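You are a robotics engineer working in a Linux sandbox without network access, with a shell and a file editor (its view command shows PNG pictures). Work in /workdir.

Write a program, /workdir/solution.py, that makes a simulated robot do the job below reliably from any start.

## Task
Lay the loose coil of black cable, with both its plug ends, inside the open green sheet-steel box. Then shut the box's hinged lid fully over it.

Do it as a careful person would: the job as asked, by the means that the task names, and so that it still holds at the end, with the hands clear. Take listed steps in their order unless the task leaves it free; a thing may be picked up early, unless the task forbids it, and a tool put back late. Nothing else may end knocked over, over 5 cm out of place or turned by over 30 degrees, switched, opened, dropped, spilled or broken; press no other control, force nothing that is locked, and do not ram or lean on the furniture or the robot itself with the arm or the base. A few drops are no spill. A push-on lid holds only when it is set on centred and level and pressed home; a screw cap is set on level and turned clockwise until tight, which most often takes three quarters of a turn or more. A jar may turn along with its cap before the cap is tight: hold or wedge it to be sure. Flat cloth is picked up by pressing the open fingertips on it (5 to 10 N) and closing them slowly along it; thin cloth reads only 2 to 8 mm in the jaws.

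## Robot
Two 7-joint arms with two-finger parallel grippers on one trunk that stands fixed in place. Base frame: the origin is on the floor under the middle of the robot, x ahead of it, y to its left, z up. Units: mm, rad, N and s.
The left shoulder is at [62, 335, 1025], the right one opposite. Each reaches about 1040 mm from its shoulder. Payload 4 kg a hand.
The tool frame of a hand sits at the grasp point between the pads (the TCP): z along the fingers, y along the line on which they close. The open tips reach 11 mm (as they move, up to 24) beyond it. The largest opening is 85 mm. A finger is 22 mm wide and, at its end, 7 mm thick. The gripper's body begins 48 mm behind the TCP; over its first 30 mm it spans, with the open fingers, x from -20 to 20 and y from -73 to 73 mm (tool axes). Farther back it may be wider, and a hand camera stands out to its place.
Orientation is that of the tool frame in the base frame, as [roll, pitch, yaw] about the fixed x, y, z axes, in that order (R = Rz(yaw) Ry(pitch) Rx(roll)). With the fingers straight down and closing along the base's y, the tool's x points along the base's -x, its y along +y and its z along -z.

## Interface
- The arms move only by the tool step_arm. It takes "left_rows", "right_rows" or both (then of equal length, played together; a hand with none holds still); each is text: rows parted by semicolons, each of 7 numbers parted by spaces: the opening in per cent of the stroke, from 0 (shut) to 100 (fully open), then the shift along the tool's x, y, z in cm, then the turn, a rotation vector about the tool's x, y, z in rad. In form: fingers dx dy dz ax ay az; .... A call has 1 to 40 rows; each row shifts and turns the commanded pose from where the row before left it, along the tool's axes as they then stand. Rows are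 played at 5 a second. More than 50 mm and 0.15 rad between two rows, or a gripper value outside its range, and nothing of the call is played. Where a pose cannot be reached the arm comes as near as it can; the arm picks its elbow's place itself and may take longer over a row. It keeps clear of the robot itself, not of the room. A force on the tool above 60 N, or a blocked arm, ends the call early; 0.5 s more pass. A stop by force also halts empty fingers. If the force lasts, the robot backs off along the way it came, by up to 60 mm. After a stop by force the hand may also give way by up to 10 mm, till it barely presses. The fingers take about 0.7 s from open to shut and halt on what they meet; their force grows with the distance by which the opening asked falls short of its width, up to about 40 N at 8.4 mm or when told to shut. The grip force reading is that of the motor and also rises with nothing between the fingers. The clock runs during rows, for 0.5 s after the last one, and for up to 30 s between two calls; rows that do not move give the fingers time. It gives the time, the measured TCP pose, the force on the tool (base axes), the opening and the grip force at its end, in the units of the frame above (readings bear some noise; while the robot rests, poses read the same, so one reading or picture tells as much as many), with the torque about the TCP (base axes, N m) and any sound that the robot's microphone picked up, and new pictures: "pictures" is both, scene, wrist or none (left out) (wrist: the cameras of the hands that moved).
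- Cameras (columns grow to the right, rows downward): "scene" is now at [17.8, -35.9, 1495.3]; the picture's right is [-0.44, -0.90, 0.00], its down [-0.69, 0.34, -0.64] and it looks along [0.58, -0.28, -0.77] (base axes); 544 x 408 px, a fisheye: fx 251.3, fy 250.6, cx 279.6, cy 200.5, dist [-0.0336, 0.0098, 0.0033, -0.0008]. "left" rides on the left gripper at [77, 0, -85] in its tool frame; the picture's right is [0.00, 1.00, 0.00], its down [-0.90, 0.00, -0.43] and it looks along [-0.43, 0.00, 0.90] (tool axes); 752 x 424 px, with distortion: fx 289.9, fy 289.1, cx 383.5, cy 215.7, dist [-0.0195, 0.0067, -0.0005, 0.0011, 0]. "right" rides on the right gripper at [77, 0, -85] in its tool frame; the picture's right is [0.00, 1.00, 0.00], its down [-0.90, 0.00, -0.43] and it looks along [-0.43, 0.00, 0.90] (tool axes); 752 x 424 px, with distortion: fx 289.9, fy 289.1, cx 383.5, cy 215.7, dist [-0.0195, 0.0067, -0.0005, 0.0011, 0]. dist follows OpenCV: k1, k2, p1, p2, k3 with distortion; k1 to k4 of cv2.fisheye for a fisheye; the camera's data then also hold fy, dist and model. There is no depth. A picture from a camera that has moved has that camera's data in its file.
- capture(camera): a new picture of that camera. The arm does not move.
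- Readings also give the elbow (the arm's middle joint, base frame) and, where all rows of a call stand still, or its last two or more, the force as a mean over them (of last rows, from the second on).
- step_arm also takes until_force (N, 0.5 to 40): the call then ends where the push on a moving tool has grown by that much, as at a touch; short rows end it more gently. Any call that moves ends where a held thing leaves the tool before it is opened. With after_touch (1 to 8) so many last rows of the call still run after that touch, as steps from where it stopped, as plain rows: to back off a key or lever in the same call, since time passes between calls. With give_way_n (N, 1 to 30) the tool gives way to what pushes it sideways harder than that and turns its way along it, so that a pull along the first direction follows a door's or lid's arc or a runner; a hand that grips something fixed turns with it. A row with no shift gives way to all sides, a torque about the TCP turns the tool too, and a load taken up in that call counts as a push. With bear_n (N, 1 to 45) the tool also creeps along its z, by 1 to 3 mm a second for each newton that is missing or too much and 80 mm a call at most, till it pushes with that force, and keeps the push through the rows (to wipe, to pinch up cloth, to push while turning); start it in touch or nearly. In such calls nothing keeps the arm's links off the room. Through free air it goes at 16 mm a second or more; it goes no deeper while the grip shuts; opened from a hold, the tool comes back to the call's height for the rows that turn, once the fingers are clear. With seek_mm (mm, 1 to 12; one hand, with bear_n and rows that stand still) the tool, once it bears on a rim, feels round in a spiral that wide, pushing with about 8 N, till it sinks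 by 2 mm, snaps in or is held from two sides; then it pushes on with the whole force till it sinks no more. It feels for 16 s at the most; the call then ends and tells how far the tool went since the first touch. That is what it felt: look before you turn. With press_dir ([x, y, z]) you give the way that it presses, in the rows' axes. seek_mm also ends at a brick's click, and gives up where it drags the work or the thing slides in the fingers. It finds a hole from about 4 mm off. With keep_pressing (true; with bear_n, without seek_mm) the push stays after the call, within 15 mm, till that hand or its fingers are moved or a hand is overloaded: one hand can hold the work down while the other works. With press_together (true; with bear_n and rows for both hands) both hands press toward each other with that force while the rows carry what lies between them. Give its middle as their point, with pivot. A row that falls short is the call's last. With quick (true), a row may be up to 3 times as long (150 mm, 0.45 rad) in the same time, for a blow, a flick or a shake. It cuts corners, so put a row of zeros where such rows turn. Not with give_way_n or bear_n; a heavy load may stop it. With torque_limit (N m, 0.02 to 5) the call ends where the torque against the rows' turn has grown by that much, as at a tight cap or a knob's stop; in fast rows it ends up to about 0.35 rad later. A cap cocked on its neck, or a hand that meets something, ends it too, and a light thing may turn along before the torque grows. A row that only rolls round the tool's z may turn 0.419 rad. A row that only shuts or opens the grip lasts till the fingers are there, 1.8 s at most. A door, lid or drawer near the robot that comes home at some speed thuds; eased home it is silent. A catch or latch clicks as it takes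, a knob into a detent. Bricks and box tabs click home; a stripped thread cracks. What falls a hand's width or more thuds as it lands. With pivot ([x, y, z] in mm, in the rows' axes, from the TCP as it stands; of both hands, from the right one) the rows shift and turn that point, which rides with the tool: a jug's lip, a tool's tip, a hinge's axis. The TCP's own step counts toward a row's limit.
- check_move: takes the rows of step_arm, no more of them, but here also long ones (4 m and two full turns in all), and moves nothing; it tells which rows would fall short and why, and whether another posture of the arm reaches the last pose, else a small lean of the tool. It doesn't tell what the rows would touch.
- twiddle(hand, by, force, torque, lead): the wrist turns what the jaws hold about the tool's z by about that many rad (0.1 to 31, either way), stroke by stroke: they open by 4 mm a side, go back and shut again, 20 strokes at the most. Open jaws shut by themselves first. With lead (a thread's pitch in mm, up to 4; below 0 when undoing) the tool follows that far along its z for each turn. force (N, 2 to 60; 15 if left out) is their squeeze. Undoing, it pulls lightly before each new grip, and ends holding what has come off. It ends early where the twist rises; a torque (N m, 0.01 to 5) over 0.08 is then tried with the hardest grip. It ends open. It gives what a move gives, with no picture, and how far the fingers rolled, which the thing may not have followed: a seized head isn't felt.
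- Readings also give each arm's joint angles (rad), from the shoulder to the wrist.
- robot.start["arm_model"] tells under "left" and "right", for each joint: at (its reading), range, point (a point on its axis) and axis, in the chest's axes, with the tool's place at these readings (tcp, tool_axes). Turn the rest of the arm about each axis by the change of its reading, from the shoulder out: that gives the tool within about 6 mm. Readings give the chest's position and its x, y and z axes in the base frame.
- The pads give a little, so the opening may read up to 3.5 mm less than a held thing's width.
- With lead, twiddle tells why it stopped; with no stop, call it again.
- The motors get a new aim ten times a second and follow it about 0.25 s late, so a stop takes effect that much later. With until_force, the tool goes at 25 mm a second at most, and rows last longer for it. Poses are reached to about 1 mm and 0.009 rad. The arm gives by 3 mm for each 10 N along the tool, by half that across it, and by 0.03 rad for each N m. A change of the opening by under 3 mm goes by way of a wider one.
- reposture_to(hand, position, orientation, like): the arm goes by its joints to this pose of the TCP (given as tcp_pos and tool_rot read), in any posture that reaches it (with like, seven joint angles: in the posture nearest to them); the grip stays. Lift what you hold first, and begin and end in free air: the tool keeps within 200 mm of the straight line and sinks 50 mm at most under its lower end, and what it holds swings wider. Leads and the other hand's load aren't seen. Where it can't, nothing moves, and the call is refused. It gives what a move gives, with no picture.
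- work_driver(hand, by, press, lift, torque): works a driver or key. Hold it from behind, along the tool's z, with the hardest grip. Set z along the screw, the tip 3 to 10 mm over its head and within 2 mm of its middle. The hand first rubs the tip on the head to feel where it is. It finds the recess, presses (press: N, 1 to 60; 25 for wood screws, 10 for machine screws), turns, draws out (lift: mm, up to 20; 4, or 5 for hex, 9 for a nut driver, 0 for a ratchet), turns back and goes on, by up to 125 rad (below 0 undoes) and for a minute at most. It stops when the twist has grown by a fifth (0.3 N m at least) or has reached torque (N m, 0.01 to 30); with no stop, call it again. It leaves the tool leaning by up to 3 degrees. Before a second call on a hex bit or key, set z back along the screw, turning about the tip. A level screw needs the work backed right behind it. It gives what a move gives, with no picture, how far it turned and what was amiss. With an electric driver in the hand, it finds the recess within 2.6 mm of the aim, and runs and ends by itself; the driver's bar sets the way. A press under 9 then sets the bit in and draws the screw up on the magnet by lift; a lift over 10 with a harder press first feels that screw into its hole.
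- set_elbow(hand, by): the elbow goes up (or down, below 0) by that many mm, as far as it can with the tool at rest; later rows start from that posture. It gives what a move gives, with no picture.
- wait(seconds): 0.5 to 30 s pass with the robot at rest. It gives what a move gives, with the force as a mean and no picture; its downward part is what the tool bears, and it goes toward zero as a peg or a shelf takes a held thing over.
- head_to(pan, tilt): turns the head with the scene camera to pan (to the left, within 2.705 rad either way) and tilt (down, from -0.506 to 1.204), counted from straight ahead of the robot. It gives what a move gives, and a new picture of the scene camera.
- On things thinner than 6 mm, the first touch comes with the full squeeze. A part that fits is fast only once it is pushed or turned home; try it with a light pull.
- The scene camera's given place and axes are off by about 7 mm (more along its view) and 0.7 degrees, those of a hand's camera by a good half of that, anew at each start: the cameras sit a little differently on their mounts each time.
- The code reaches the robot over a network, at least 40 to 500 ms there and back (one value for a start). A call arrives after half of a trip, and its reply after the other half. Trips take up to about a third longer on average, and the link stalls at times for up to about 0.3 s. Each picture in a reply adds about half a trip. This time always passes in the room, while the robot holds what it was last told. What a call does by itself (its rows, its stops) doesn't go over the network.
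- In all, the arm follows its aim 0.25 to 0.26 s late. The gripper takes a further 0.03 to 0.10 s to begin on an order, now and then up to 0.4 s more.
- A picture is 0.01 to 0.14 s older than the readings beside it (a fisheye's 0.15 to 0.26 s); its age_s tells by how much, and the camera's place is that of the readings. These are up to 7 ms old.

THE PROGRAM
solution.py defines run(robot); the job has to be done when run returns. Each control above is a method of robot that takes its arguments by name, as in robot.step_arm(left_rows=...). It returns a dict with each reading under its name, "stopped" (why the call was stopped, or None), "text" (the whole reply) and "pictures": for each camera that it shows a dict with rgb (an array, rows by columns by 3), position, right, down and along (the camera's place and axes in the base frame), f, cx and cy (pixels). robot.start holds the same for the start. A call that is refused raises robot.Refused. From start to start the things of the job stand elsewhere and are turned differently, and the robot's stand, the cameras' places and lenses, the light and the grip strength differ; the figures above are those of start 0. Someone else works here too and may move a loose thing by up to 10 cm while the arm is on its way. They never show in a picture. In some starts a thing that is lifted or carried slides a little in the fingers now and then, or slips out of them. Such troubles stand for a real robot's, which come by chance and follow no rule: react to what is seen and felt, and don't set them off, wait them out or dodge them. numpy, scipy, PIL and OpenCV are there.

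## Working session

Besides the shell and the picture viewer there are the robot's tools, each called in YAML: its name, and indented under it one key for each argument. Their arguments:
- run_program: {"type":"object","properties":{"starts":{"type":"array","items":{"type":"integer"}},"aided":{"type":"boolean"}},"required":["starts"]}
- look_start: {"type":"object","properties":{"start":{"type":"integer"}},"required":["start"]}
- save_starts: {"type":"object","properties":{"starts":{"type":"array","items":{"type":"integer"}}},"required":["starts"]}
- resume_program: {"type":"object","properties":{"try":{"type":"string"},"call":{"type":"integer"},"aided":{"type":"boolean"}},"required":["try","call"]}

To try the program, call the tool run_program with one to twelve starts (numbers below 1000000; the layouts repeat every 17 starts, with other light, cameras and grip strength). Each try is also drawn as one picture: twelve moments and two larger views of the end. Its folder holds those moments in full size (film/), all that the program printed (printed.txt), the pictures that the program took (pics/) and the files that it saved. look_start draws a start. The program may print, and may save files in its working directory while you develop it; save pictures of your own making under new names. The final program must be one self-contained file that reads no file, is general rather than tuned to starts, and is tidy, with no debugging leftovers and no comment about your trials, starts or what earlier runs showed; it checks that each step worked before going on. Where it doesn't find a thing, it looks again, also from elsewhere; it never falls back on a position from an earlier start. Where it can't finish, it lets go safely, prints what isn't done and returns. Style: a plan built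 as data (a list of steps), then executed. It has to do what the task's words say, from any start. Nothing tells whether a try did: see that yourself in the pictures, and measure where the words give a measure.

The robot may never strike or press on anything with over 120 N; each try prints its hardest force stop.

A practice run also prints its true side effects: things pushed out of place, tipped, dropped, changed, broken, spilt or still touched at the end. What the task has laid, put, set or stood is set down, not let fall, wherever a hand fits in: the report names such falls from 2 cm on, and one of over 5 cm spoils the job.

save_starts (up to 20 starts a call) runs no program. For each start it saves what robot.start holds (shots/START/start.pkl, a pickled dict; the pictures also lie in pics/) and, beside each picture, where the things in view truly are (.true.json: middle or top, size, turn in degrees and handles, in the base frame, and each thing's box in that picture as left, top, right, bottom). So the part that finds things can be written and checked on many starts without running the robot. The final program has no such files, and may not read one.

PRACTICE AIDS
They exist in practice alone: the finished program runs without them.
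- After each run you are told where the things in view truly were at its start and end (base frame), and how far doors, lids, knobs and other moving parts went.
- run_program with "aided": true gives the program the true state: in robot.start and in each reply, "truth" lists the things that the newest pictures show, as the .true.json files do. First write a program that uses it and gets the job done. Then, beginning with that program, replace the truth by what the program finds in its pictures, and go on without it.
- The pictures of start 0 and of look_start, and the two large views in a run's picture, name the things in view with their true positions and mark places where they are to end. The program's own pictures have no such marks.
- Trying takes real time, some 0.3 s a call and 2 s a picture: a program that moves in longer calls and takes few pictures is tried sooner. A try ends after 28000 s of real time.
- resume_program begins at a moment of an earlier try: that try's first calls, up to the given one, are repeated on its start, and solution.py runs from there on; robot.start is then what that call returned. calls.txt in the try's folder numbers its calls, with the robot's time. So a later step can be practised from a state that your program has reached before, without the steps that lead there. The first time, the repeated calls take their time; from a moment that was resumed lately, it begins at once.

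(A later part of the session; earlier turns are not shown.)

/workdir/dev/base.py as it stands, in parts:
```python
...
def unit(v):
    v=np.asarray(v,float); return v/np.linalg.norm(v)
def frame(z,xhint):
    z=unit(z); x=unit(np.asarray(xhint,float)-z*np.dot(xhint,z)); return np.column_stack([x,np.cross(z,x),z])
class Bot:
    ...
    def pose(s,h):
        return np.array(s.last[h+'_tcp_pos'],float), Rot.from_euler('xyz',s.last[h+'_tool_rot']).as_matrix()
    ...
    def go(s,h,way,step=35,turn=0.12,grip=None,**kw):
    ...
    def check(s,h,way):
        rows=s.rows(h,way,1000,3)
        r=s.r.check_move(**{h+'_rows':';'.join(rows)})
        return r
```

View /tmp/a.png

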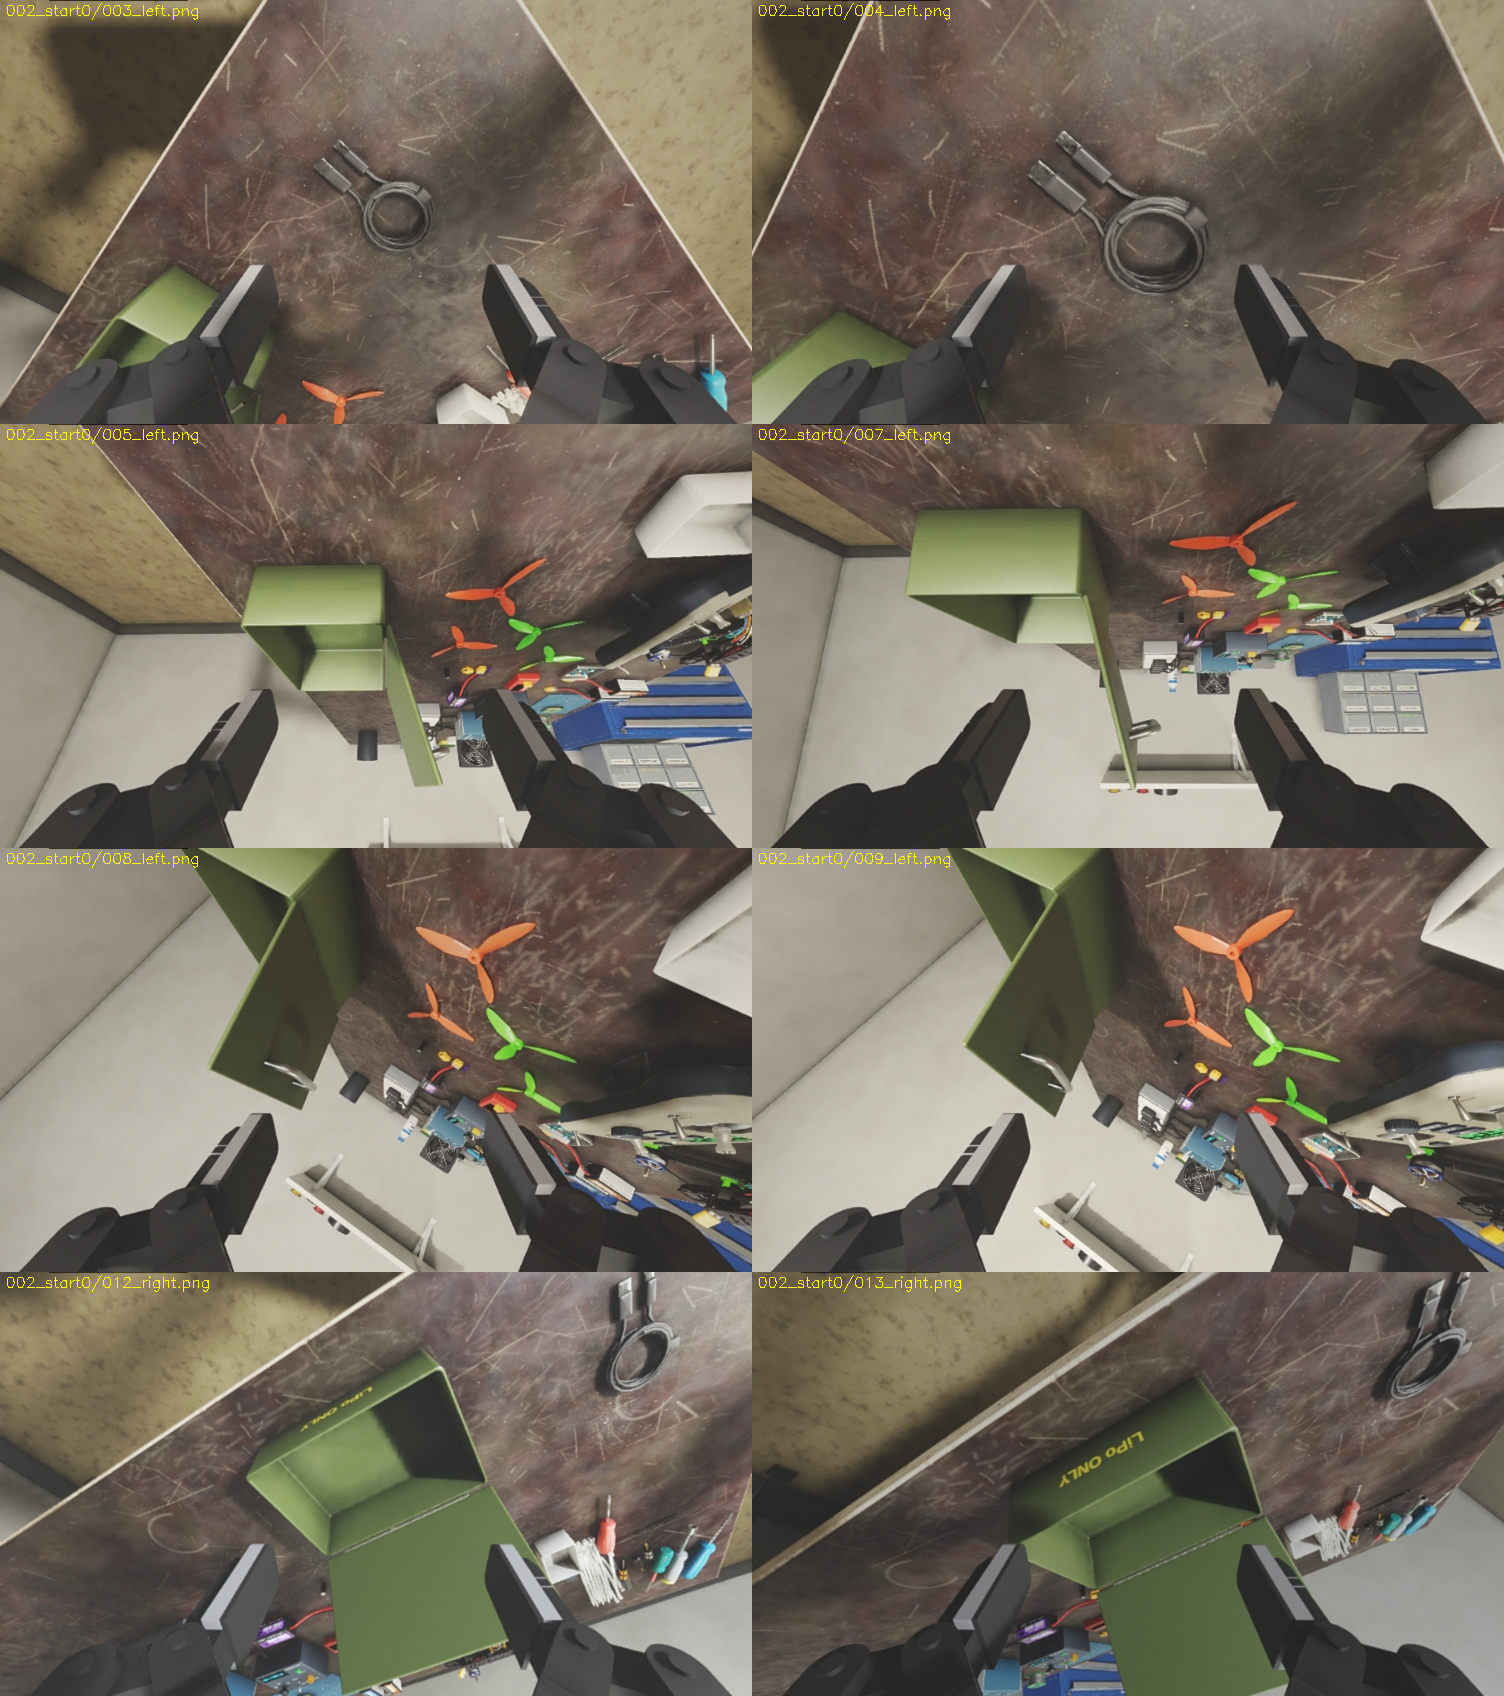

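```bash
cd /workdir; cat > dev/cam.py <<'E'
import numpy as np, cv2, json
def load(path):
    p=json.load(open(path.replace('.png','.json')))
    for k in ['position','right','down','along','dist']: p[k]=np.array(p[k],float)
    p['rgb']=cv2.imread(path)[:,:,::-1].copy(); return p
def project(p,X):
    X=np.asarray(X,float); d=X-p['position']
    x,y,z=d@p['right'],d@p['down'],d@p['along']
    k=p['dist']
    if p['model']=='fisheye':
        r=np.hypot(x,y)+1e-9; t=np.arctan2(r,z); t2=t*t
        s=t*(1+t2*(k[0]+t2*(k[1]+t2*(k[2]+t2*k[3]))))/r; a,b=x*s,y*s
    else:
        z=np.maximum(z,1e-3); x=x/z;y=y/z; r2=x*x+y*y; s=1+r2*(k[0]+r2*(k[1]+r2*k[4]))
        a=x*s+2*k[2]*x*y+k[3]*(r2+2*x*x); b=y*s+k[2]*(r2+2*y*y)+2*k[3]*x*y
    return np.stack([p['cx']+p['f']*a,p['cy']+p['fy']*b],-1)
def ray(p,uv):
    uv=np.asarray(uv,float).reshape(-1,1,2); K=np.array([[p['f'],0,p['cx']],[0,p['fy'],p['cy']],[0,0,1]])
    n=(cv2.fisheye.undistortPoints(uv,K,p['dist']) if p['model']=='fisheye' else cv2.undistortPoints(uv,K,p['dist'])).reshape(-1,2)
    d=n[:,:1]*p['right']+n[:,1:]*p['down']+p['along']; return d/np.linalg.norm(d,axis=1,keepdims=True)
def ortho(p,origin,ex,ey,w,h,res):
    i,j=np.meshgrid((np.arange(w)-(w-1)/2)*res,(np.arange(h)-(h-1)/2)*res)
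    uv=project(p,np.asarray(origin)+i[...,None]*ex+j[...,None]*ey).astype(np.float32)
    return cv2.remap(p['rgb'],uv[...,0],uv[...,1],cv2.INTER_CUBIC)
E
cat > /tmp/t.py <<'E'
import sys; sys.path.insert(0,'/workdir/dev')
from cam import *
P='/workdir/runs/002_start0/pics/'
a=np.radians(-135); ex=np.array([np.cos(a),np.sin(a),0]); ey=np.array([np.sin(a),-np.cos(a),0])
o=[]
for f in ['004_left','003_left']:
    p=load(P+f+'.png'); im=ortho(p,[500,92,787],ex,ey,750,550,0.2)
    im=cv2.convertScaleAbs(im,alpha=1.6)
    for k in range(-70,71,10):
        x=int(374.5+k*5); cv2.line(im,(x,0),(x,12),(255,255,0)); cv2.putText(im,str(k),(x-10,25),0,0.35,(255,255,0))
        y=int(274.5+k*5); cv2.line(im,(0,y),(12,y),(255,255,0)); cv2.putText(im,str(-k),(14,y+4),0,0.35,(255,255,0))
    o.append(im)
top=np.hstack(o)
c=np.array([693,-156,780.]); u=np.array([1,-1,0])/2**.5; v=np.array([1,1,0])/2**.5; Z=np.array([0,0,1.])
crops=[]
for f,(x,y) in [('007_left',(370,290)),('008_left',(270,200)),('009_left',(270,190))]:
    p=load(P+f+'.png'); crops.append(cv2.resize(p['rgb'][y-70:y+80,x-62:x+63],(500,600),interpolation=cv2.INTER_CUBIC))
cv2.imwrite('/tmp/a.png',np.vstack([top,np.hstack(crops)])[:,:,::-1])
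E
python3 /tmp/t.py
```

```text
(no output)
```

View /tmp/a.png

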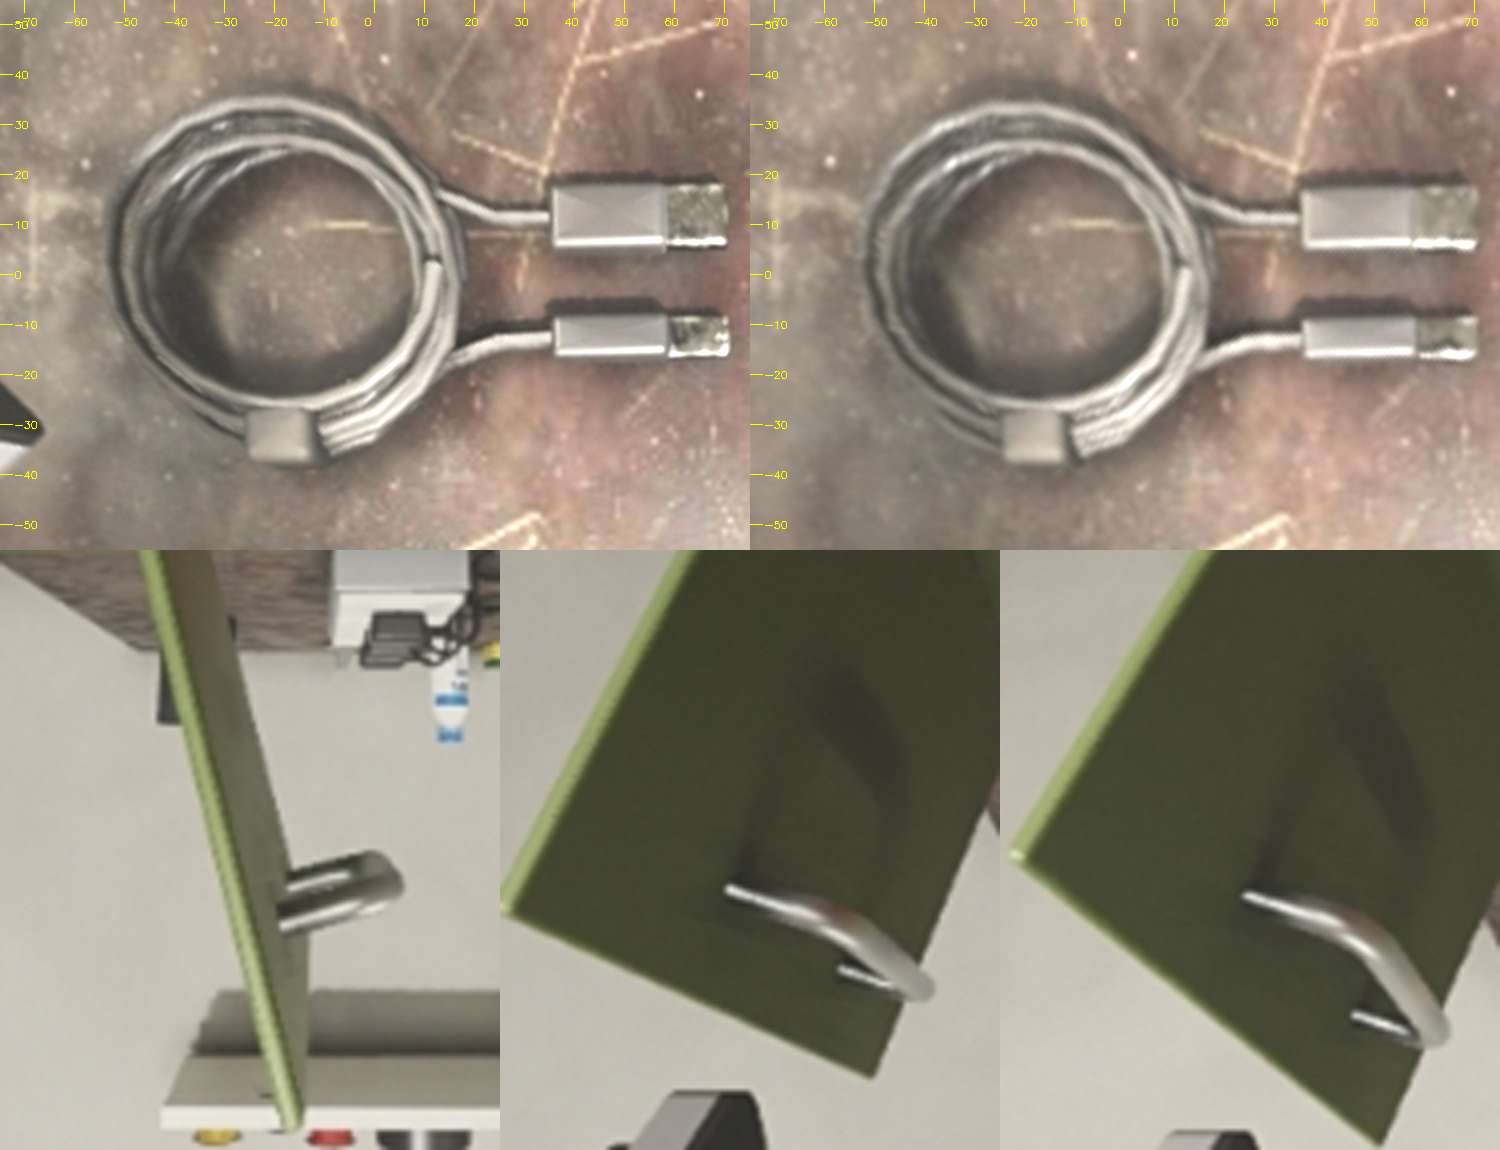

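```bash
cd /workdir; cat > /tmp/t.py <<'E'
import sys; sys.path.insert(0,'/workdir/dev')
from cam import *
P='/workdir/runs/002_start0/pics/'
c=np.array([693,-155.6,780.]); u=np.array([1,-1,0])/2**.5; v=np.array([1,1,0])/2**.5; Z=np.array([0,0,1.])
L,W,H=100,65,74
def B(a,b,h): return c+a*u+b*v+h*Z
th=np.radians(105); d=-v*np.cos(th)+Z*np.sin(th); n=v*np.sin(th)+Z*np.cos(th)
piv=B(0,72,76)
def Ld(a,s,t): return piv+a*u+s*d+t*n
E=[]
for h in (0,H):
    q=[B(-L,-W,h),B(L,-W,h),B(L,W,h),B(-L,W,h)]
    E+=[(q[i],q[(i+1)%4]) for i in range(4)]
for a in(-L,L):
    for b in(-W,W): E.append((B(a,b,0),B(a,b,H)))
for t in (-2,2):
    q=[Ld(-L,5,t),Ld(L,5,t),Ld(L,139,t),Ld(-L,139,t)]
    E+=[(q[i],q[(i+1)%4]) for i in range(4)]
q=[Ld(-40,117,0),Ld(-40,117,29.5),Ld(40,117,29.5),Ld(40,117,0)]
E+=[(q[i],q[i+1]) for i in range(3)]
o=[]
for f,(x,y) in [('005_left',(340,250)),('007_left',(270,225)),('008_left',(270,140)),('012_right',(390,250))]:
    p=load(P+f+'.png'); S=2.3
    im=cv2.resize(p['rgb'],None,fx=S,fy=S,interpolation=cv2.INTER_CUBIC)
    for a,b in E:
        pts=project(p,a+(b-a)*np.linspace(0,1,20)[:,None]); pts=(pts+.5)*S-.5
        for q in pts: cv2.circle(im,tuple(np.int32(q*16)),12,(255,0,255),-1,cv2.LINE_AA,4)
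    im=np.pad(im,((400,400),(400,400),(0,0)))
    o.append(im[int(y*S):int(y*S)+800,int(x*S):int(x*S)+800])
cv2.imwrite('/tmp/a.png',np.vstack([np.hstack(o[:2]),np.hstack(o[2:])])[:,:,::-1])
E
python3 /tmp/t.py
```

```text
(no output)
```

View /tmp/a.png

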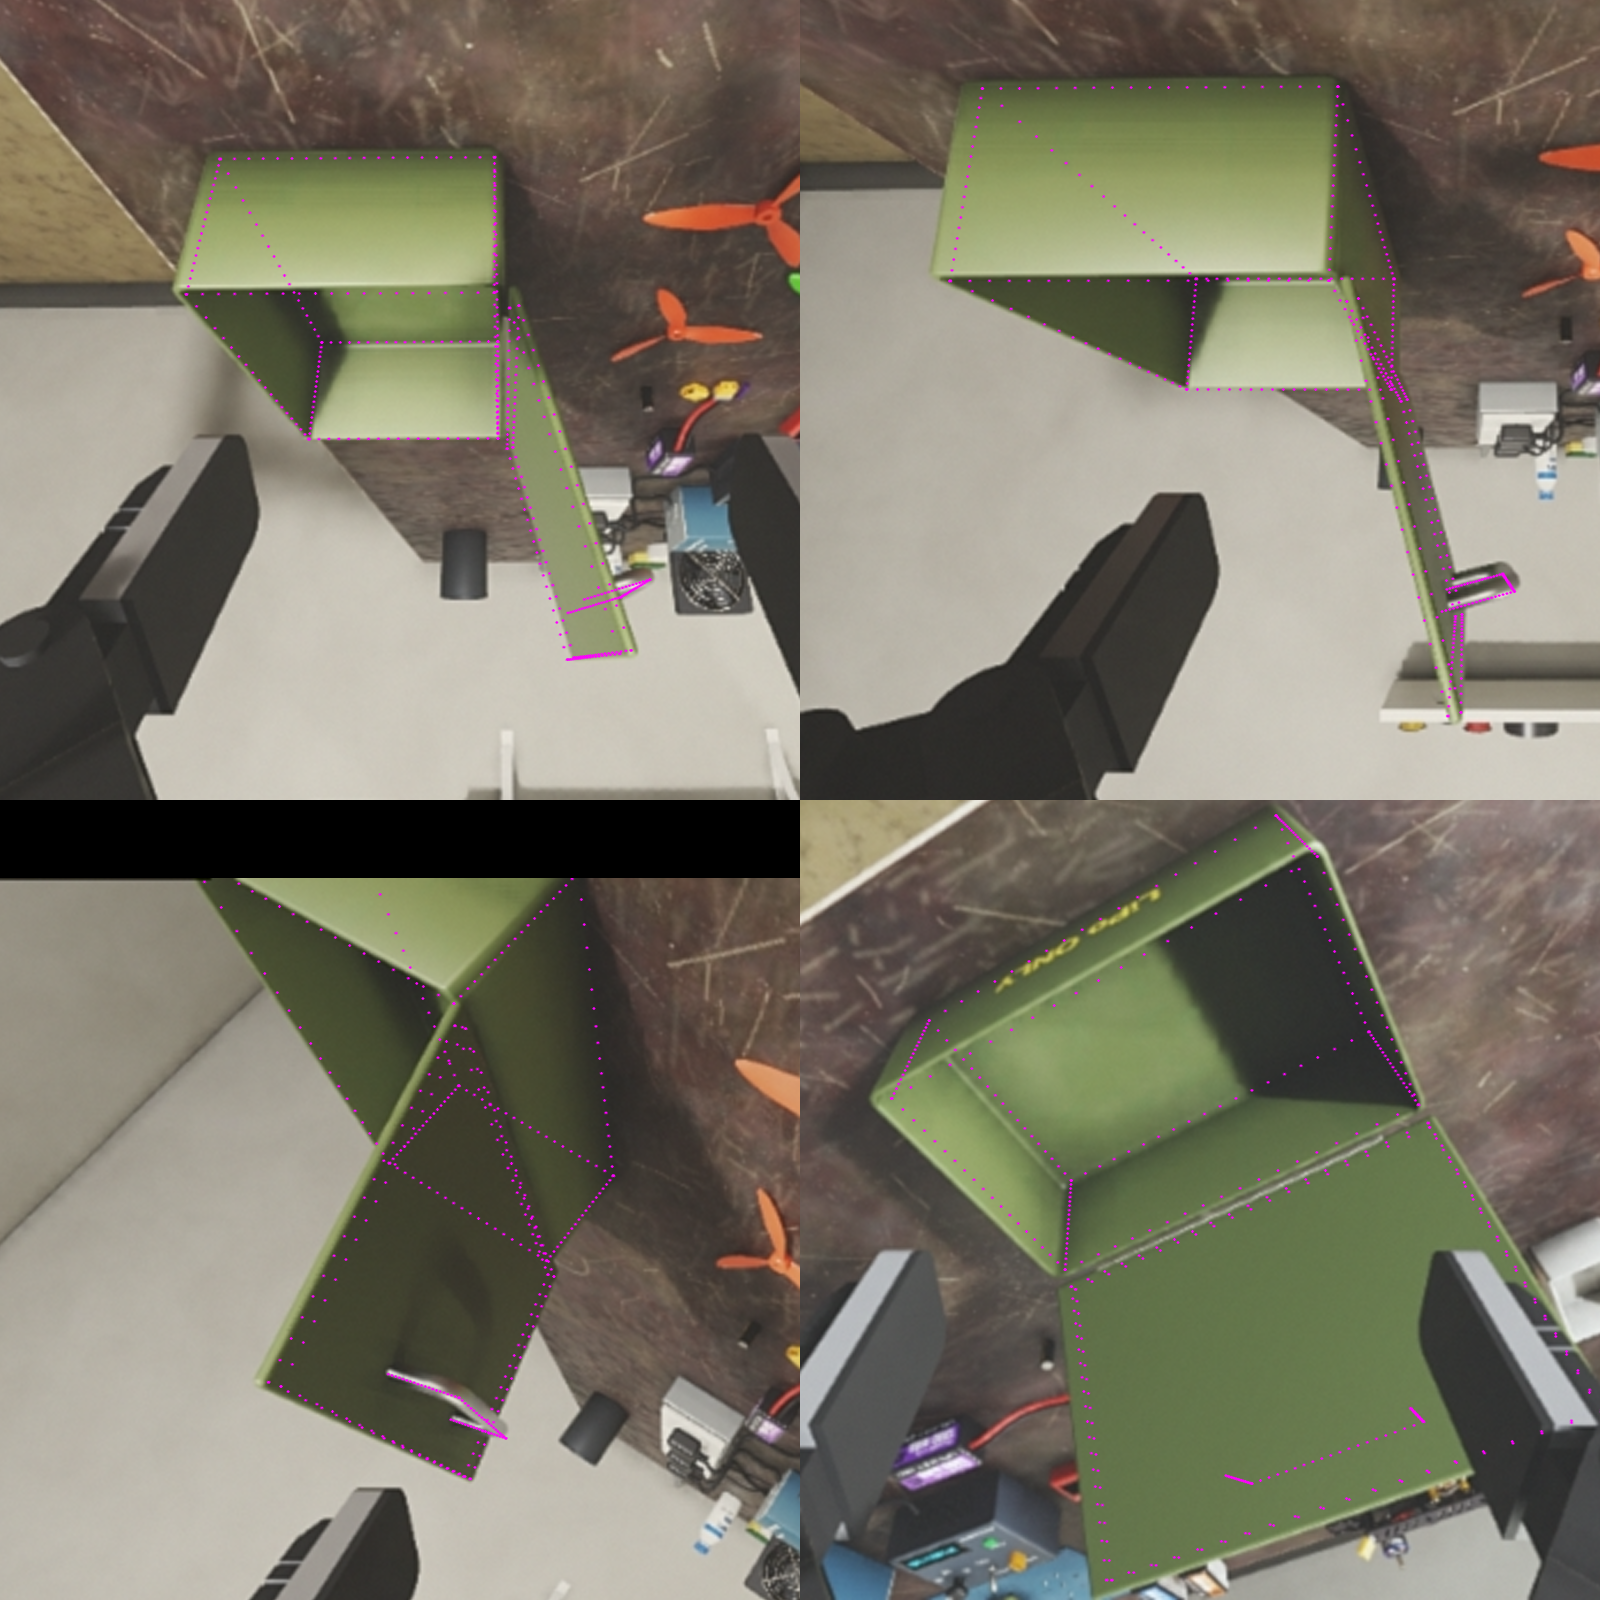

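```bash
cd /workdir; cat > dev/kin.py <<'E'
import numpy as np
from scipy.spatial.transform import Rotation as Rot
def spin(axis,a):
    x,y,z=axis; K=np.array([[0,-z,y],[z,0,-x],[-y,x,0]]); return np.eye(3)+np.sin(a)*K+(1-np.cos(a))*K@K
class Kin:
    def __init__(s,start,h):
        m=start['arm_model'][h]; C=np.array(start['chest axes']).T; o=np.array(start['chest position'])
        s.at=np.array(m['at']); s.lo,s.hi=np.array(m['range']).T
        s.pt=np.array(m['point'])@C.T+o; s.ax=np.array(m['axis'])@C.T; s.ax/=np.linalg.norm(s.ax,axis=1)[:,None]
        s.tcp=C@np.array(m['tcp'])+o; s.R=Rot.from_matrix(C@np.array(m['tool_axes']).T).as_matrix()
    def fk(s,q):
        R=np.eye(3); t=np.zeros(3); P=[];A=[]
        for i in range(7):
            P.append(R@s.pt[i]+t); A.append(R@s.ax[i])
            S=spin(s.ax[i],q[i]-s.at[i]); t=t+R@(s.pt[i]-S@s.pt[i]); R=R@S
        return R@s.tcp+t,R@s.R,np.array(P),np.array(A)
    def ik(s,p,R,q,it=60):
        q=np.array(q,float)
        for _ in range(it):
            x,Q,P,A=s.fk(q); e=np.r_[(p-x)/300,Rot.from_matrix(R@Q.T).as_rotvec()]
            if np.abs(e).max()<5e-4: return q
            J=np.vstack([np.cross(A,x-P).T/300,A.T])
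            d=J.T@np.linalg.solve(J@J.T+1e-3*np.eye(6),e); d*=min(1,0.4/np.abs(d).max())
            q=np.clip(q+d,s.lo,s.hi)
        return None
E
cat > /tmp/t.py <<'E'
import sys,pickle; sys.path.insert(0,'/workdir/dev')
from kin import *
np.set_printoptions(precision=2,suppress=True,linewidth=150)
st=pickle.load(open('/workdir/shots/0/start.pkl','rb'))
k=Kin(st,'left')
print(k.fk([-0.234, 0.552, -0.86, 1.806, 0.553, 0.368, 3.056])[0],[578.4,55.8,973.8])
print(k.fk([-0.522, 1.541, -1.894, 1.189, 1.114, 1.063, 3.061])[0],[735.4,127.1,972.6])
for h in ['left','right']:
    k=Kin(st,h); x,R,P,A=k.fk(np.zeros(7)); print(h,x,R,P,A,sep='\n')
E
python3 /tmp/t.py
```

```text
[579.04  56.55 973.58] [578.4, 55.8, 973.8]
[735.84 127.4  972.46] [735.4, 127.1, 972.6]
left
[  60.17  328.66 2069.34]
[[-1. -0.  0.]
 [ 0. -1.  0.]
 [ 0.  0.  1.]]
[[  60.1   330.    896.4 ]
 [  60.16  335.37 1024.8 ]
 [  60.11  341.73 1235.17]
 [  60.14  335.35 1445.51]
 [  60.13  329.02 1653.96]
 [  60.14  328.79 1759.84]
 [  60.17  328.66 1927.24]]
[[ 0.  0. -1.]
 [-0.  1.  0.]
 [ 0.  0.  1.]
 [-0.  1. -0.]
 [ 0.  0.  1.]
 [ 0.  1. -0.]
 [ 0.  0.  1.]]
right
[  59.97 -328.63 2069.33]
[[-1. -0. -0.]
 [ 0. -1.  0.]
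 [-0.  0.  1.]]
[[  60.1  -330.    896.4 ]
 [  60.16 -335.37 1024.8 ]
 [  60.09 -341.71 1235.11]
 [  60.07 -335.35 1445.53]
 [  60.06 -328.98 1653.9 ]
 [  60.02 -328.77 1759.83]
 [  60.   -328.62 1927.23]]
[[ 0.  0.  1.]
 [ 0.  1.  0.]
 [ 0. -0. -1.]
 [ 0.  1. -0.]
 [ 0. -0. -1.]
 [ 0.  1.  0.]
 [ 0. -0. -1.]]
```

```bash
cd /workdir; cat > dev/explore2.py <<'E'
def tr(b,r):
    for t in r.get('truth',[]):
        if t['name'] in('coiled cable','battery box lid','steel battery box'): print('   ',{k:v for k,v in t.items() if k in('name','centre','yaw','tilt','now','top')})
def still(b,h,g,n=4,**kw):
    b.grip[h]=g
    b.last=r=b.r.step_arm(**{h+'_rows':';'.join(['%g 0 0 0 0 0 0'%g]*n)},**kw)
    print('still',h,r[h+'_tcp_pos'],'w',r[h+'_width'],'g',r[h+'_grasp_force'],'F',r[h+'_wrist_force'],r[h+'_moment'],r['stopped'],[l for l in r['text'].split('\n') if 'sound' in l or 'hear' in l]); tr(b,r); return r
def run(robot):
    b=Bot(robot); T=b.truth
    c=np.array(T['steel battery box']['top']); u=unit([1,-1,0]); v=unit([1,1,0]); Z=np.array([0,0,1.])
    cab=np.array(T['coiled cable']['centre']); a=np.radians(T['coiled cable']['yaw']); e=np.array([np.cos(a),np.sin(a),0])
    D=frame(-Z,[-1,0,0])
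    def Y(deg): return Rot.from_euler('z',deg,degrees=True).as_matrix()@D
    b.go('left',[([300,400,1200],D)])
    g=cab-46*e; g[2]=780
    b.go('right',[([420,-150,1100],Y(-100)),(g+Z*230,Y(-225))],grip=50,pictures='both')
    b.go('right',[(g+Z*60,Y(-225))],pictures='wrist')
    r=b.go('right',[(g+Z*10,Y(-225))],step=5,until_force=4,pictures='wrist'); print(r['text'])
    p,R=b.pose('right')
    b.go('right',[(p+Z*6,Y(-225))])
    still(b,'right',0,6,pictures='both')
    r=b.go('right',[(g+Z*70,Y(-225))],pictures='both'); tr(b,r)
    still(b,'right',0,6)
    t=c+u*40
    r=b.go('right',[(g+Z*140,Y(-225)),(c-u*200+Z*140,Y(-280)),(t+Z*140,Y(-315))],pictures='both'); tr(b,r)
    r=b.go('right',[(t+Z*45,Y(-315))],pictures='both'); tr(b,r)
    r=b.go('right',[(t+Z*15,Y(-315))],step=5,until_force=3,pictures='both'); tr(b,r)
    still(b,'right',35,5,pictures='wrist')
    r=b.go('right',[(t+Z*140,Y(-315))],pictures='both'); tr(b,r)
    r=b.go('right',[(c+Z*200-v*30,Y(-315))],grip=100,pictures='both'); tr(b,r)
    r=b.go('right',[(c+Z*250-v*220,Y(-315))],pictures='both'); tr(b,r)
    piv=np.array(T['battery box lid']['pivot'])
    def lid(deg,back=0,tilt=25):
        th=np.radians(deg); d=-v*np.cos(th)+Z*np.sin(th); n=v*np.sin(th)+Z*np.cos(th); k=np.radians(tilt)
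        z=u*np.cos(k)-n*np.sin(k)
        return piv-u*42+d*117+n*30-z*back, frame(z,n)
    p,R=lid(105,120)
    r=b.check('left',[(p+Z*80,R)]); print(r['text'])
    r=b.go('left',[(p+Z*80,R),(p,R)],grip=50,pictures='both'); tr(b,r)
    r=b.go('left',[lid(105,50)],pictures='wrist'); tr(b,r)
    r=b.go('left',[lid(105,0)],step=5,until_force=5,pictures='both'); tr(b,r)
    still(b,'left',0,6,pictures='wrist')
    r=b.go('left',[lid(x) for x in range(102,59,-3)],pictures='both'); tr(b,r); print(r['text'])
    still(b,'left',0,6)
    still(b,'left',30,6,pictures='both')
E
cat dev/base.py dev/explore2.py > solution.py
```

```text
(no output)
```

run_program:
  starts: [0]
  aided: true

```text
start 0: the program ran to its end; ended at 51 s after 23 calls; force stops 0; side effects: coiled cable was let fall 2 cm into its place; picture: runs/003_start0/film.png
truly, at the start (base frame, mm): coiled cable middle [500.0, 92.0, 787.0], turned -135.0 degrees; steel battery box top [693.0, -156.0, 783.0], turned -45.0 degrees; battery box lid middle [759.0, -89.0, 927.0], turned to 105.0 degrees (shut 0.0, open 105.0)
truly, at the end (base frame, mm): coiled cable middle [498.0, 94.0, 787.0], turned -131.0 degrees; steel battery box top [693.0, -156.0, 783.0], turned -45.0 degrees; battery box lid middle [759.0, -89.0, 927.0], turned to 105.0 degrees (shut 0.0, open 105.0); orange left-turning propeller middle [796.0, 18.0, 783.0], turned -126.0 degrees; steel battery box middle [693.0, -156.0, 817.0], turned -45.0 degrees; white parts tray middle [815.0, 212.0, 797.0], turned 137.0 degrees; green left-turning propeller middle [924.0, 17.0, 783.0], turned -163.0 degrees; red screwdriver middle [733.0, 258.0, 792.0], turned -140.0 degrees; drone transmitter middle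 [965.0, 158.0, 799.0], turned 138.0 degrees; capacitor middle [970.0, -163.0, 790.0], turned -125.0 degrees; steel tweezers middle [738.0, 354.0, 782.0], turned 141.0 degrees; spare battery connector middle [1001.0, -134.0, 784.0], turned 176.0 degrees; purple battery plug middle [1018.0, -114.0, 784.0], turned 141.0 degrees; green right-turning propeller middle [1050.0, 7.0, 783.0], turned 160.0 degrees; purple standoff middle [1032.0, -106.0, 783.0], turned 135.0 degrees; battery lead middle [1052.0, -166.0, 790.0]
truly, parts that move: battery box lid turns from 0 (shut) to 105 (open) degrees: 105 at the start, 105 to 105 on the way, 105 at the end; transmitter model wheel turns from 0 (shut) to 360 (open) degrees: -0 at the start, -0 to -0 on the way, -0 at the end; pitch stick turns from 0 (shut) to 24 (open) degrees: -0.1 at the start, -0.1 to -0.1 on the way, -0.1 at the end; yaw stick turns from 0 (shut) to 22 (open) degrees: -0 at the start, -0 to -0 on the way, -0 at the end
ery box', 'top': [693.0, -156.0, 783.0], 'yaw': -45.0}
    {'name': 'battery box lid', 'centre': [759.0, -89.0, 927.0], 'now': 105.0}
    {'name': 'steel battery box', 'centre': [693.0, -156.0, 817.0], 'yaw': -45.0, 'tilt': 0}
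left at [ 728.7   40.8 1009.3] err 148.7 0.798 q [2.525, -1.689, 1.555, 1.452, 3.077, -0.38, 3.046] F [-0.2, -0.1, 0.6] w 0.2 t 47.1
    {'name': 'coiled cable', 'centre': [498.0, 94.0, 787.0], 'yaw': -131.0, 'tilt': 0}
    {'name': 'steel battery box', 'top': [693.0, -156.0, 783.0], 'yaw': -45.0}
    {'name': 'battery box lid', 'centre': [759.0, -89.0, 927.0], 'now': 105.0}
    {'name': 'steel battery box', 'centre': [693.0, -156.0, 817.0], 'yaw': -45.0, 'tilt': 0}
t: 47.1
left_tcp_pos: [728.7, 40.8, 1009.3]
left_tool_rot: [1.497, 0.267, 0.34]
left_wrist_force: [-0.2, -0.1, 0.6]
left_moment: [-0.02, 0.04, 0.01]
left_width: 0.2
left_grasp_force: 31.6
left_joint angles: [2.525, -1.689, 1.555, 1.452, 3.077, -0.38, 3.046]
left_elbow: [406.2, 561.7, 980.7]
left hand out of reach, approached as far as the arm can: row 1 (row 1: joint 5, 7 at its end (1 is at the shoulder); short by 11.0 mm and 0.017 rad)
right_tcp_pos: [537.3, -310.1, 1031.4]
right_tool_rot: [3.138, 0.002, -2.362]
right_wrist_force: [-0.1, 0.2, -0.2]
right_moment: [0.03, 0.04, -0.02]
right_width: 84.7
right_grasp_force: 0.1
right_joint angles: [0.112, 0.417, 0.117, 1.375, -0.051, 1.353, -2.354]
right_elbow: [228.1, -314.6, 1411.7]
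left joints allow a turn about the tool's z of: [0.0, -6.283]
chest position: [0.2, -0.0, 1024.8]
chest axes: [[1.0, 0.0, -0.0001], [0.0, 1.0, 0.0], [0.0001, 0.0, 1.0]]
head pan, tilt: [-0.454, 0.876]
still left [728.2, 40.3, 1009.7] w 0.2 g 32.3 F [-0.4, 0.1, 0.0] [0.0, 0.0, -0.02] None []
    {'name': 'coiled cable', 'centre': [498.0, 94.0, 787.0], 'yaw': -131.0, 'tilt': 0}
    {'name': 'steel battery box', 'top': [693.0, -156.0, 783.0], 'yaw': -45.0}
    {'name': 'battery box lid', 'centre': [759.0, -89.0, 927.0], 'now': 105.0}
    {'name': 'steel battery box', 'centre': [693.0, -156.0, 817.0], 'yaw': -45.0, 'tilt': 0}
still left [728.2, 40.3, 1009.7] w 26.1 g 0.1 F [-0.8, -0.6, 0.1] [0.02, 0.0, -0.01] None []
    {'name': 'coiled cable', 'centre': [498.0, 94.0, 787.0], 'yaw': -131.0, 'tilt': 0}
    {'name': 'steel battery box', 'top': [693.0, -156.0, 783.0], 'yaw': -45.0}
    {'name': 'battery box lid', 'centre': [759.0, -89.0, 927.0], 'now': 105.0}
    {'name': 'steel battery box', 'centre': [693.0, -156.0, 817.0], 'yaw': -45.0, 'tilt': 0}
```

```bash
cd /workdir; grep -v "steel battery box\|battery box lid" runs/003_start0/printed.txt | cut -c1-400| head -90; ls runs/003_start0/pics/*.png
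```

```text
left at [ 300.6  400.6 1199.7] err 0.9 0.006 q [0.962, -0.298, 0.848, 1.51, 0.225, 1.826, 3.065] F [-0.7, -0.4, 0.6] w 85.3 t 2.7
right at [ 532.1  125.  1010. ] err 0.6 0.004 q [0.719, 0.984, -0.239, 0.407, 0.201, 1.765, -1.602] F [-0.5, -1.4, -1.3] w 42.3 t 10.3
right at [533.6 123.8 840.5] err 1.4 0.005 q [0.67, 1.031, -0.262, 0.867, 0.237, 1.265, -1.665] F [0.1, 0.0, 0.3] w 42.3 t 12.0
STOP stopped in row 10 (right hand): the force on the tool changed by as much as was asked; the commanded pose now lies on the row's line, as far along as the tool got
right at [533.8 124.9 801.9] err 12.0 0.005 q [0.672, 1.073, -0.248, 0.901, 0.237, 1.19, -1.669] F [-0.4, -0.9, 0.7] w 42.3 t 14.7
t: 14.7
left_tcp_pos: [300.4, 400.4, 1200.0]
left_tool_rot: [-3.142, 0.0, 3.141]
left_wrist_force: [-1.1, 0.3, -0.5]
left_moment: [0.04, 0.0, 0.01]
left_width: 85.3
left_grasp_force: 0.1
left_joint angles: [0.956, -0.297, 0.841, 1.51, 0.227, 1.826, 3.063]
left_elbow: [-3.9, 428.0, 1429.7]
right_tcp_pos: [533.8, 124.9, 801.9]
right_tool_rot: [-3.14, -0.004, -0.787]
right_wrist_force: [-0.4, -0.9, 0.7]
right_moment: [0.0, 0.02, 0.02]
right_width: 42.3
right_grasp_force: 0.4
right_joint angles: [0.672, 1.073, -0.248, 0.901, 0.237, 1.19, -1.669]
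right_elbow: [351.8, -103.4, 1228.4]
right joints allow a turn about the tool's z of: [1.745, -5.061]
chest position: [0.1, -0.0, 1024.8]
chest axes: [[1.0, 0.0, 0.0], [0.0, 1.0, 0.0], [0.0, 0.0, 1.0]]
head pan, tilt: [-0.454, 0.876]
stopped in row 10 (right hand): the force on the tool changed by as much as was asked; the commanded pose now lies on the row's line, as far along as the tool got
right at [533.9 124.7 808.3] err 0.5 0.006 q [0.667, 1.068, -0.253, 0.892, 0.232, 1.206, -1.662] F [0.9, 0.4, -1.2] w 42.3 t 15.6
still right [534.1, 124.8, 808.6] w 13.8 g 40.2 F [0.7, -0.1, 3.1] [0.03, -0.02, -0.01] None []
    {'name': 'coiled cable', 'centre': [500.0, 90.0, 787.0], 'yaw': -132.0, 'tilt': 0}
right at [532.2 125.  849.3] err 0.9 0.005 q [0.672, 1.021, -0.253, 0.857, 0.218, 1.285, -1.655] F [0.3, -0.5, -0.7] w 13.8 t 18.9
    {'name': 'coiled cable', 'centre': [500.0, 93.0, 794.0], 'yaw': -132.0, 'tilt': 9}
still right [532.3, 124.9, 848.9] w 0.0 g 30.3 F [-1.6, -0.9, -0.7] [0.01, 0.01, 0.0] stopped in row 3 (right hand): the held thing left the tool; the commanded pose is now the measured one []
    {'name': 'coiled cable', 'centre': [498.0, 94.0, 787.0], 'yaw': -131.0, 'tilt': 0}
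right at [ 721.5 -184.1  923.9] err 0.9 0.002 q [0.237, 1.04, 0.093, 0.543, -0.08, 1.562, -2.545] F [-0.1, -0.4, -0.3] w 0.0 t 24.2
    {'name': 'coiled cable', 'centre': [498.0, 94.0, 787.0], 'yaw': -131.0, 'tilt': 0}
right at [ 720.5 -183.6  827.9] err 1.0 0.004 q [0.248, 1.087, 0.099, 0.749, -0.089, 1.307, -2.532] F [-0.4, -0.6, 0.6] w 0.0 t 25.6
    {'name': 'coiled cable', 'centre': [498.0, 94.0, 787.0], 'yaw': -131.0, 'tilt': 0}
STOP stopped in row 6 (right hand): the force on the tool changed by as much as was asked; the commanded pose now lies on the row's line, as far along as the tool got
right at [ 720.6 -185.8  807.9] err 10.0 0.005 q [0.248, 1.107, 0.103, 0.775, -0.094, 1.264, -2.536] F [-0.5, 0.0, 1.2] w 0.0 t 27.4
    {'name': 'coiled cable', 'centre': [498.0, 94.0, 787.0], 'yaw': -131.0, 'tilt': 0}
still right [721.9, -185.1, 807.9] w 30.2 g 0.1 F [0.0, 0.1, 0.0] [-0.02, -0.04, 0.0] None []
    {'name': 'coiled cable', 'centre': [498.0, 94.0, 787.0], 'yaw': -131.0, 'tilt': 0}
right at [ 720.3 -185.3  922.9] err 1.4 0.005 q [0.241, 1.033, 0.115, 0.56, -0.101, 1.552, -2.534] F [-0.4, 0.1, -0.4] w 30.2 t 31.0
    {'name': 'coiled cable', 'centre': [498.0, 94.0, 787.0], 'yaw': -131.0, 'tilt': 0}
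right at [ 672.6 -177.   983.7] err 1.1 0.005 q [0.284, 0.853, 0.122, 0.744, -0.091, 1.55, -2.555] F [-0.7, 0.4, 0.2] w 84.7 t 32.5
    {'name': 'coiled cable', 'centre': [498.0, 94.0, 787.0], 'yaw': -131.0, 'tilt': 0}
right at [ 537.1 -310.3 1031.5] err 2.0 0.007 q [0.112, 0.417, 0.115, 1.375, -0.051, 1.353, -2.354] F [-0.5, -0.5, 0.0] w 84.7 t 35.3
    {'name': 'coiled cable', 'centre': [498.0, 94.0, 787.0], 'yaw': -131.0, 'tilt': 0}
every row is in reach
left at [ 713.8   79.2 1029.7] err 81.6 0.016 q [2.435, -1.686, 1.532, 1.515, 3.081, -0.407, 3.042] F [-0.8, -0.4, 0.0] w 42.8 t 41.4
    {'name': 'coiled cable', 'centre': [498.0, 94.0, 787.0], 'yaw': -131.0, 'tilt': 0}
left at [ 717.1   72.1 1023. ] err 92.0 0.027 q [2.456, -1.689, 1.539, 1.494, 3.079, -0.415, 3.042] F [0.0, 0.2, 0.6] w 42.8 t 42.3
    {'name': 'coiled cable', 'centre': [498.0, 94.0, 787.0], 'yaw': -131.0, 'tilt': 0}
left at [ 723.2   55.3 1016.2] err 109.4 0.034 q [2.494, -1.696, 1.543, 1.471, 3.079, -0.4, 3.049] F [0.4, -0.6, -0.2] w 42.8 t 44.0
    {'name': 'coiled cable', 'centre': [498.0, 94.0, 787.0], 'yaw': -131.0, 'tilt': 0}
still left [723.2, 55.5, 1016.3] w 0.2 g 32.6 F [0.2, -0.2, 0.6] [-0.02, 0.02, -0.02] None []
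    {'name': 'coiled cable', 'centre': [498.0, 94.0, 787.0], 'yaw': -131.0, 'tilt': 0}
left at [ 728.7   40.8 1009.3] err 148.7 0.798 q [2.525, -1.689, 1.555, 1.452, 3.077, -0.38, 3.046] F [-0.2, -0.1, 0.6] w 0.2 t 47.1
    {'name': 'coiled cable', 'centre': [498.0, 94.0, 787.0], 'yaw': -131.0, 'tilt': 0}
t: 47.1
left_tcp_pos: [728.7, 40.8, 1009.3]
left_tool_rot: [1.497, 0.267, 0.34]
left_wrist_force: [-0.2, -0.1, 0.6]
left_moment: [-0.02, 0.04, 0.01]
left_width: 0.2
left_grasp_force: 31.6
left_joint angles: [2.525, -1.689, 1.555, 1.452, 3.077, -0.38, 3.046]
left_elbow: [406.2, 561.7, 980.7]
left hand out of reach, approached as far as the arm can: row 1 (row 1: joint 5, 7 at its end (1 is at the shoulder); short by 11.0 mm and 0.017 rad)
right_tcp_pos: [537.3, -310.1, 1031.4]
right_tool_rot: [3.138, 0.002, -2.362]
right_wrist_force: [-0.1, 0.2, -0.2]
right_moment: [0.03, 0.04, -0.02]
right_width: 84.7
right_grasp_force: 0.1
right_joint angles: [0.112, 0.417, 0.117, 1.375, -0.051, 1.353, -2.354]
right_elbow: [228.1, -314.6, 1411.7]
left joints allow a turn about the tool's z of: [0.0, -6.283]
chest position: [0.2, -0.0, 1024.8]
chest axes: [[1.0, 0.0, -0.0001], [0.0, 1.0, 0.0], [0.0001, 0.0, 1.0]]
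head pan, tilt: [-0.454, 0.876]
still left [728.2, 40.3, 1009.7] w 0.2 g 32.3 F [-0.4, 0.1, 0.0] [0.0, 0.0, -0.02] None []
    {'name': 'coiled cable', 'centre': [498.0, 94.0, 787.0], 'yaw': -131.0, 'tilt': 0}
still left [728.2, 40.3, 1009.7] w 26.1 g 0.1 F [-0.8, -0.6, 0.1] [0.02, 0.0, -0.01] None []
    {'name': 'coiled cable', 'centre': [498.0, 94.0, 787.0], 'yaw': -131.0, 'tilt': 0}
runs/003_start0/pics/000_left.png
runs/003_start0/pics/000_right.png
runs/003_start0/pics/000_scene.png
runs/003_start0/pics/002_right.png
runs/003_start0/pics/002_scene.png
runs/003_start0/pics/003_right.png
runs/003_start0/pics/004_right.png
runs/003_start0/pics/007_right.png
runs/003_start0/pics/007_scene.png
runs/003_start0/pics/008_right.png
runs/003_start0/pics/008_scene.png
runs/003_start0/pics/010_right.png
runs/003_start0/pics/010_scene.png
runs/003_start0/pics/011_right.png
runs/003_start0/pics/011_scene.png
runs/003_start0/pics/012_right.png
runs/003_start0/pics/012_scene.png
runs/003_start0/pics/013_right.png
runs/003_start0/pics/014_right.png
runs/003_start0/pics/014_scene.png
runs/003_start0/pics/015_right.png
runs/003_start0/pics/015_scene.png
runs/003_start0/pics/016_right.png
runs/003_start0/pics/016_scene.png
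runs/003_start0/pics/018_left.png
runs/003_start0/pics/018_scene.png
runs/003_start0/pics/019_left.png
runs/003_start0/pics/020_left.png
runs/003_start0/pics/020_scene.png
runs/003_start0/pics/021_left.png
runs/003_start0/pics/022_left.png
runs/003_start0/pics/022_scene.png
runs/003_start0/pics/024_left.png
runs/003_start0/pics/024_scene.png
```

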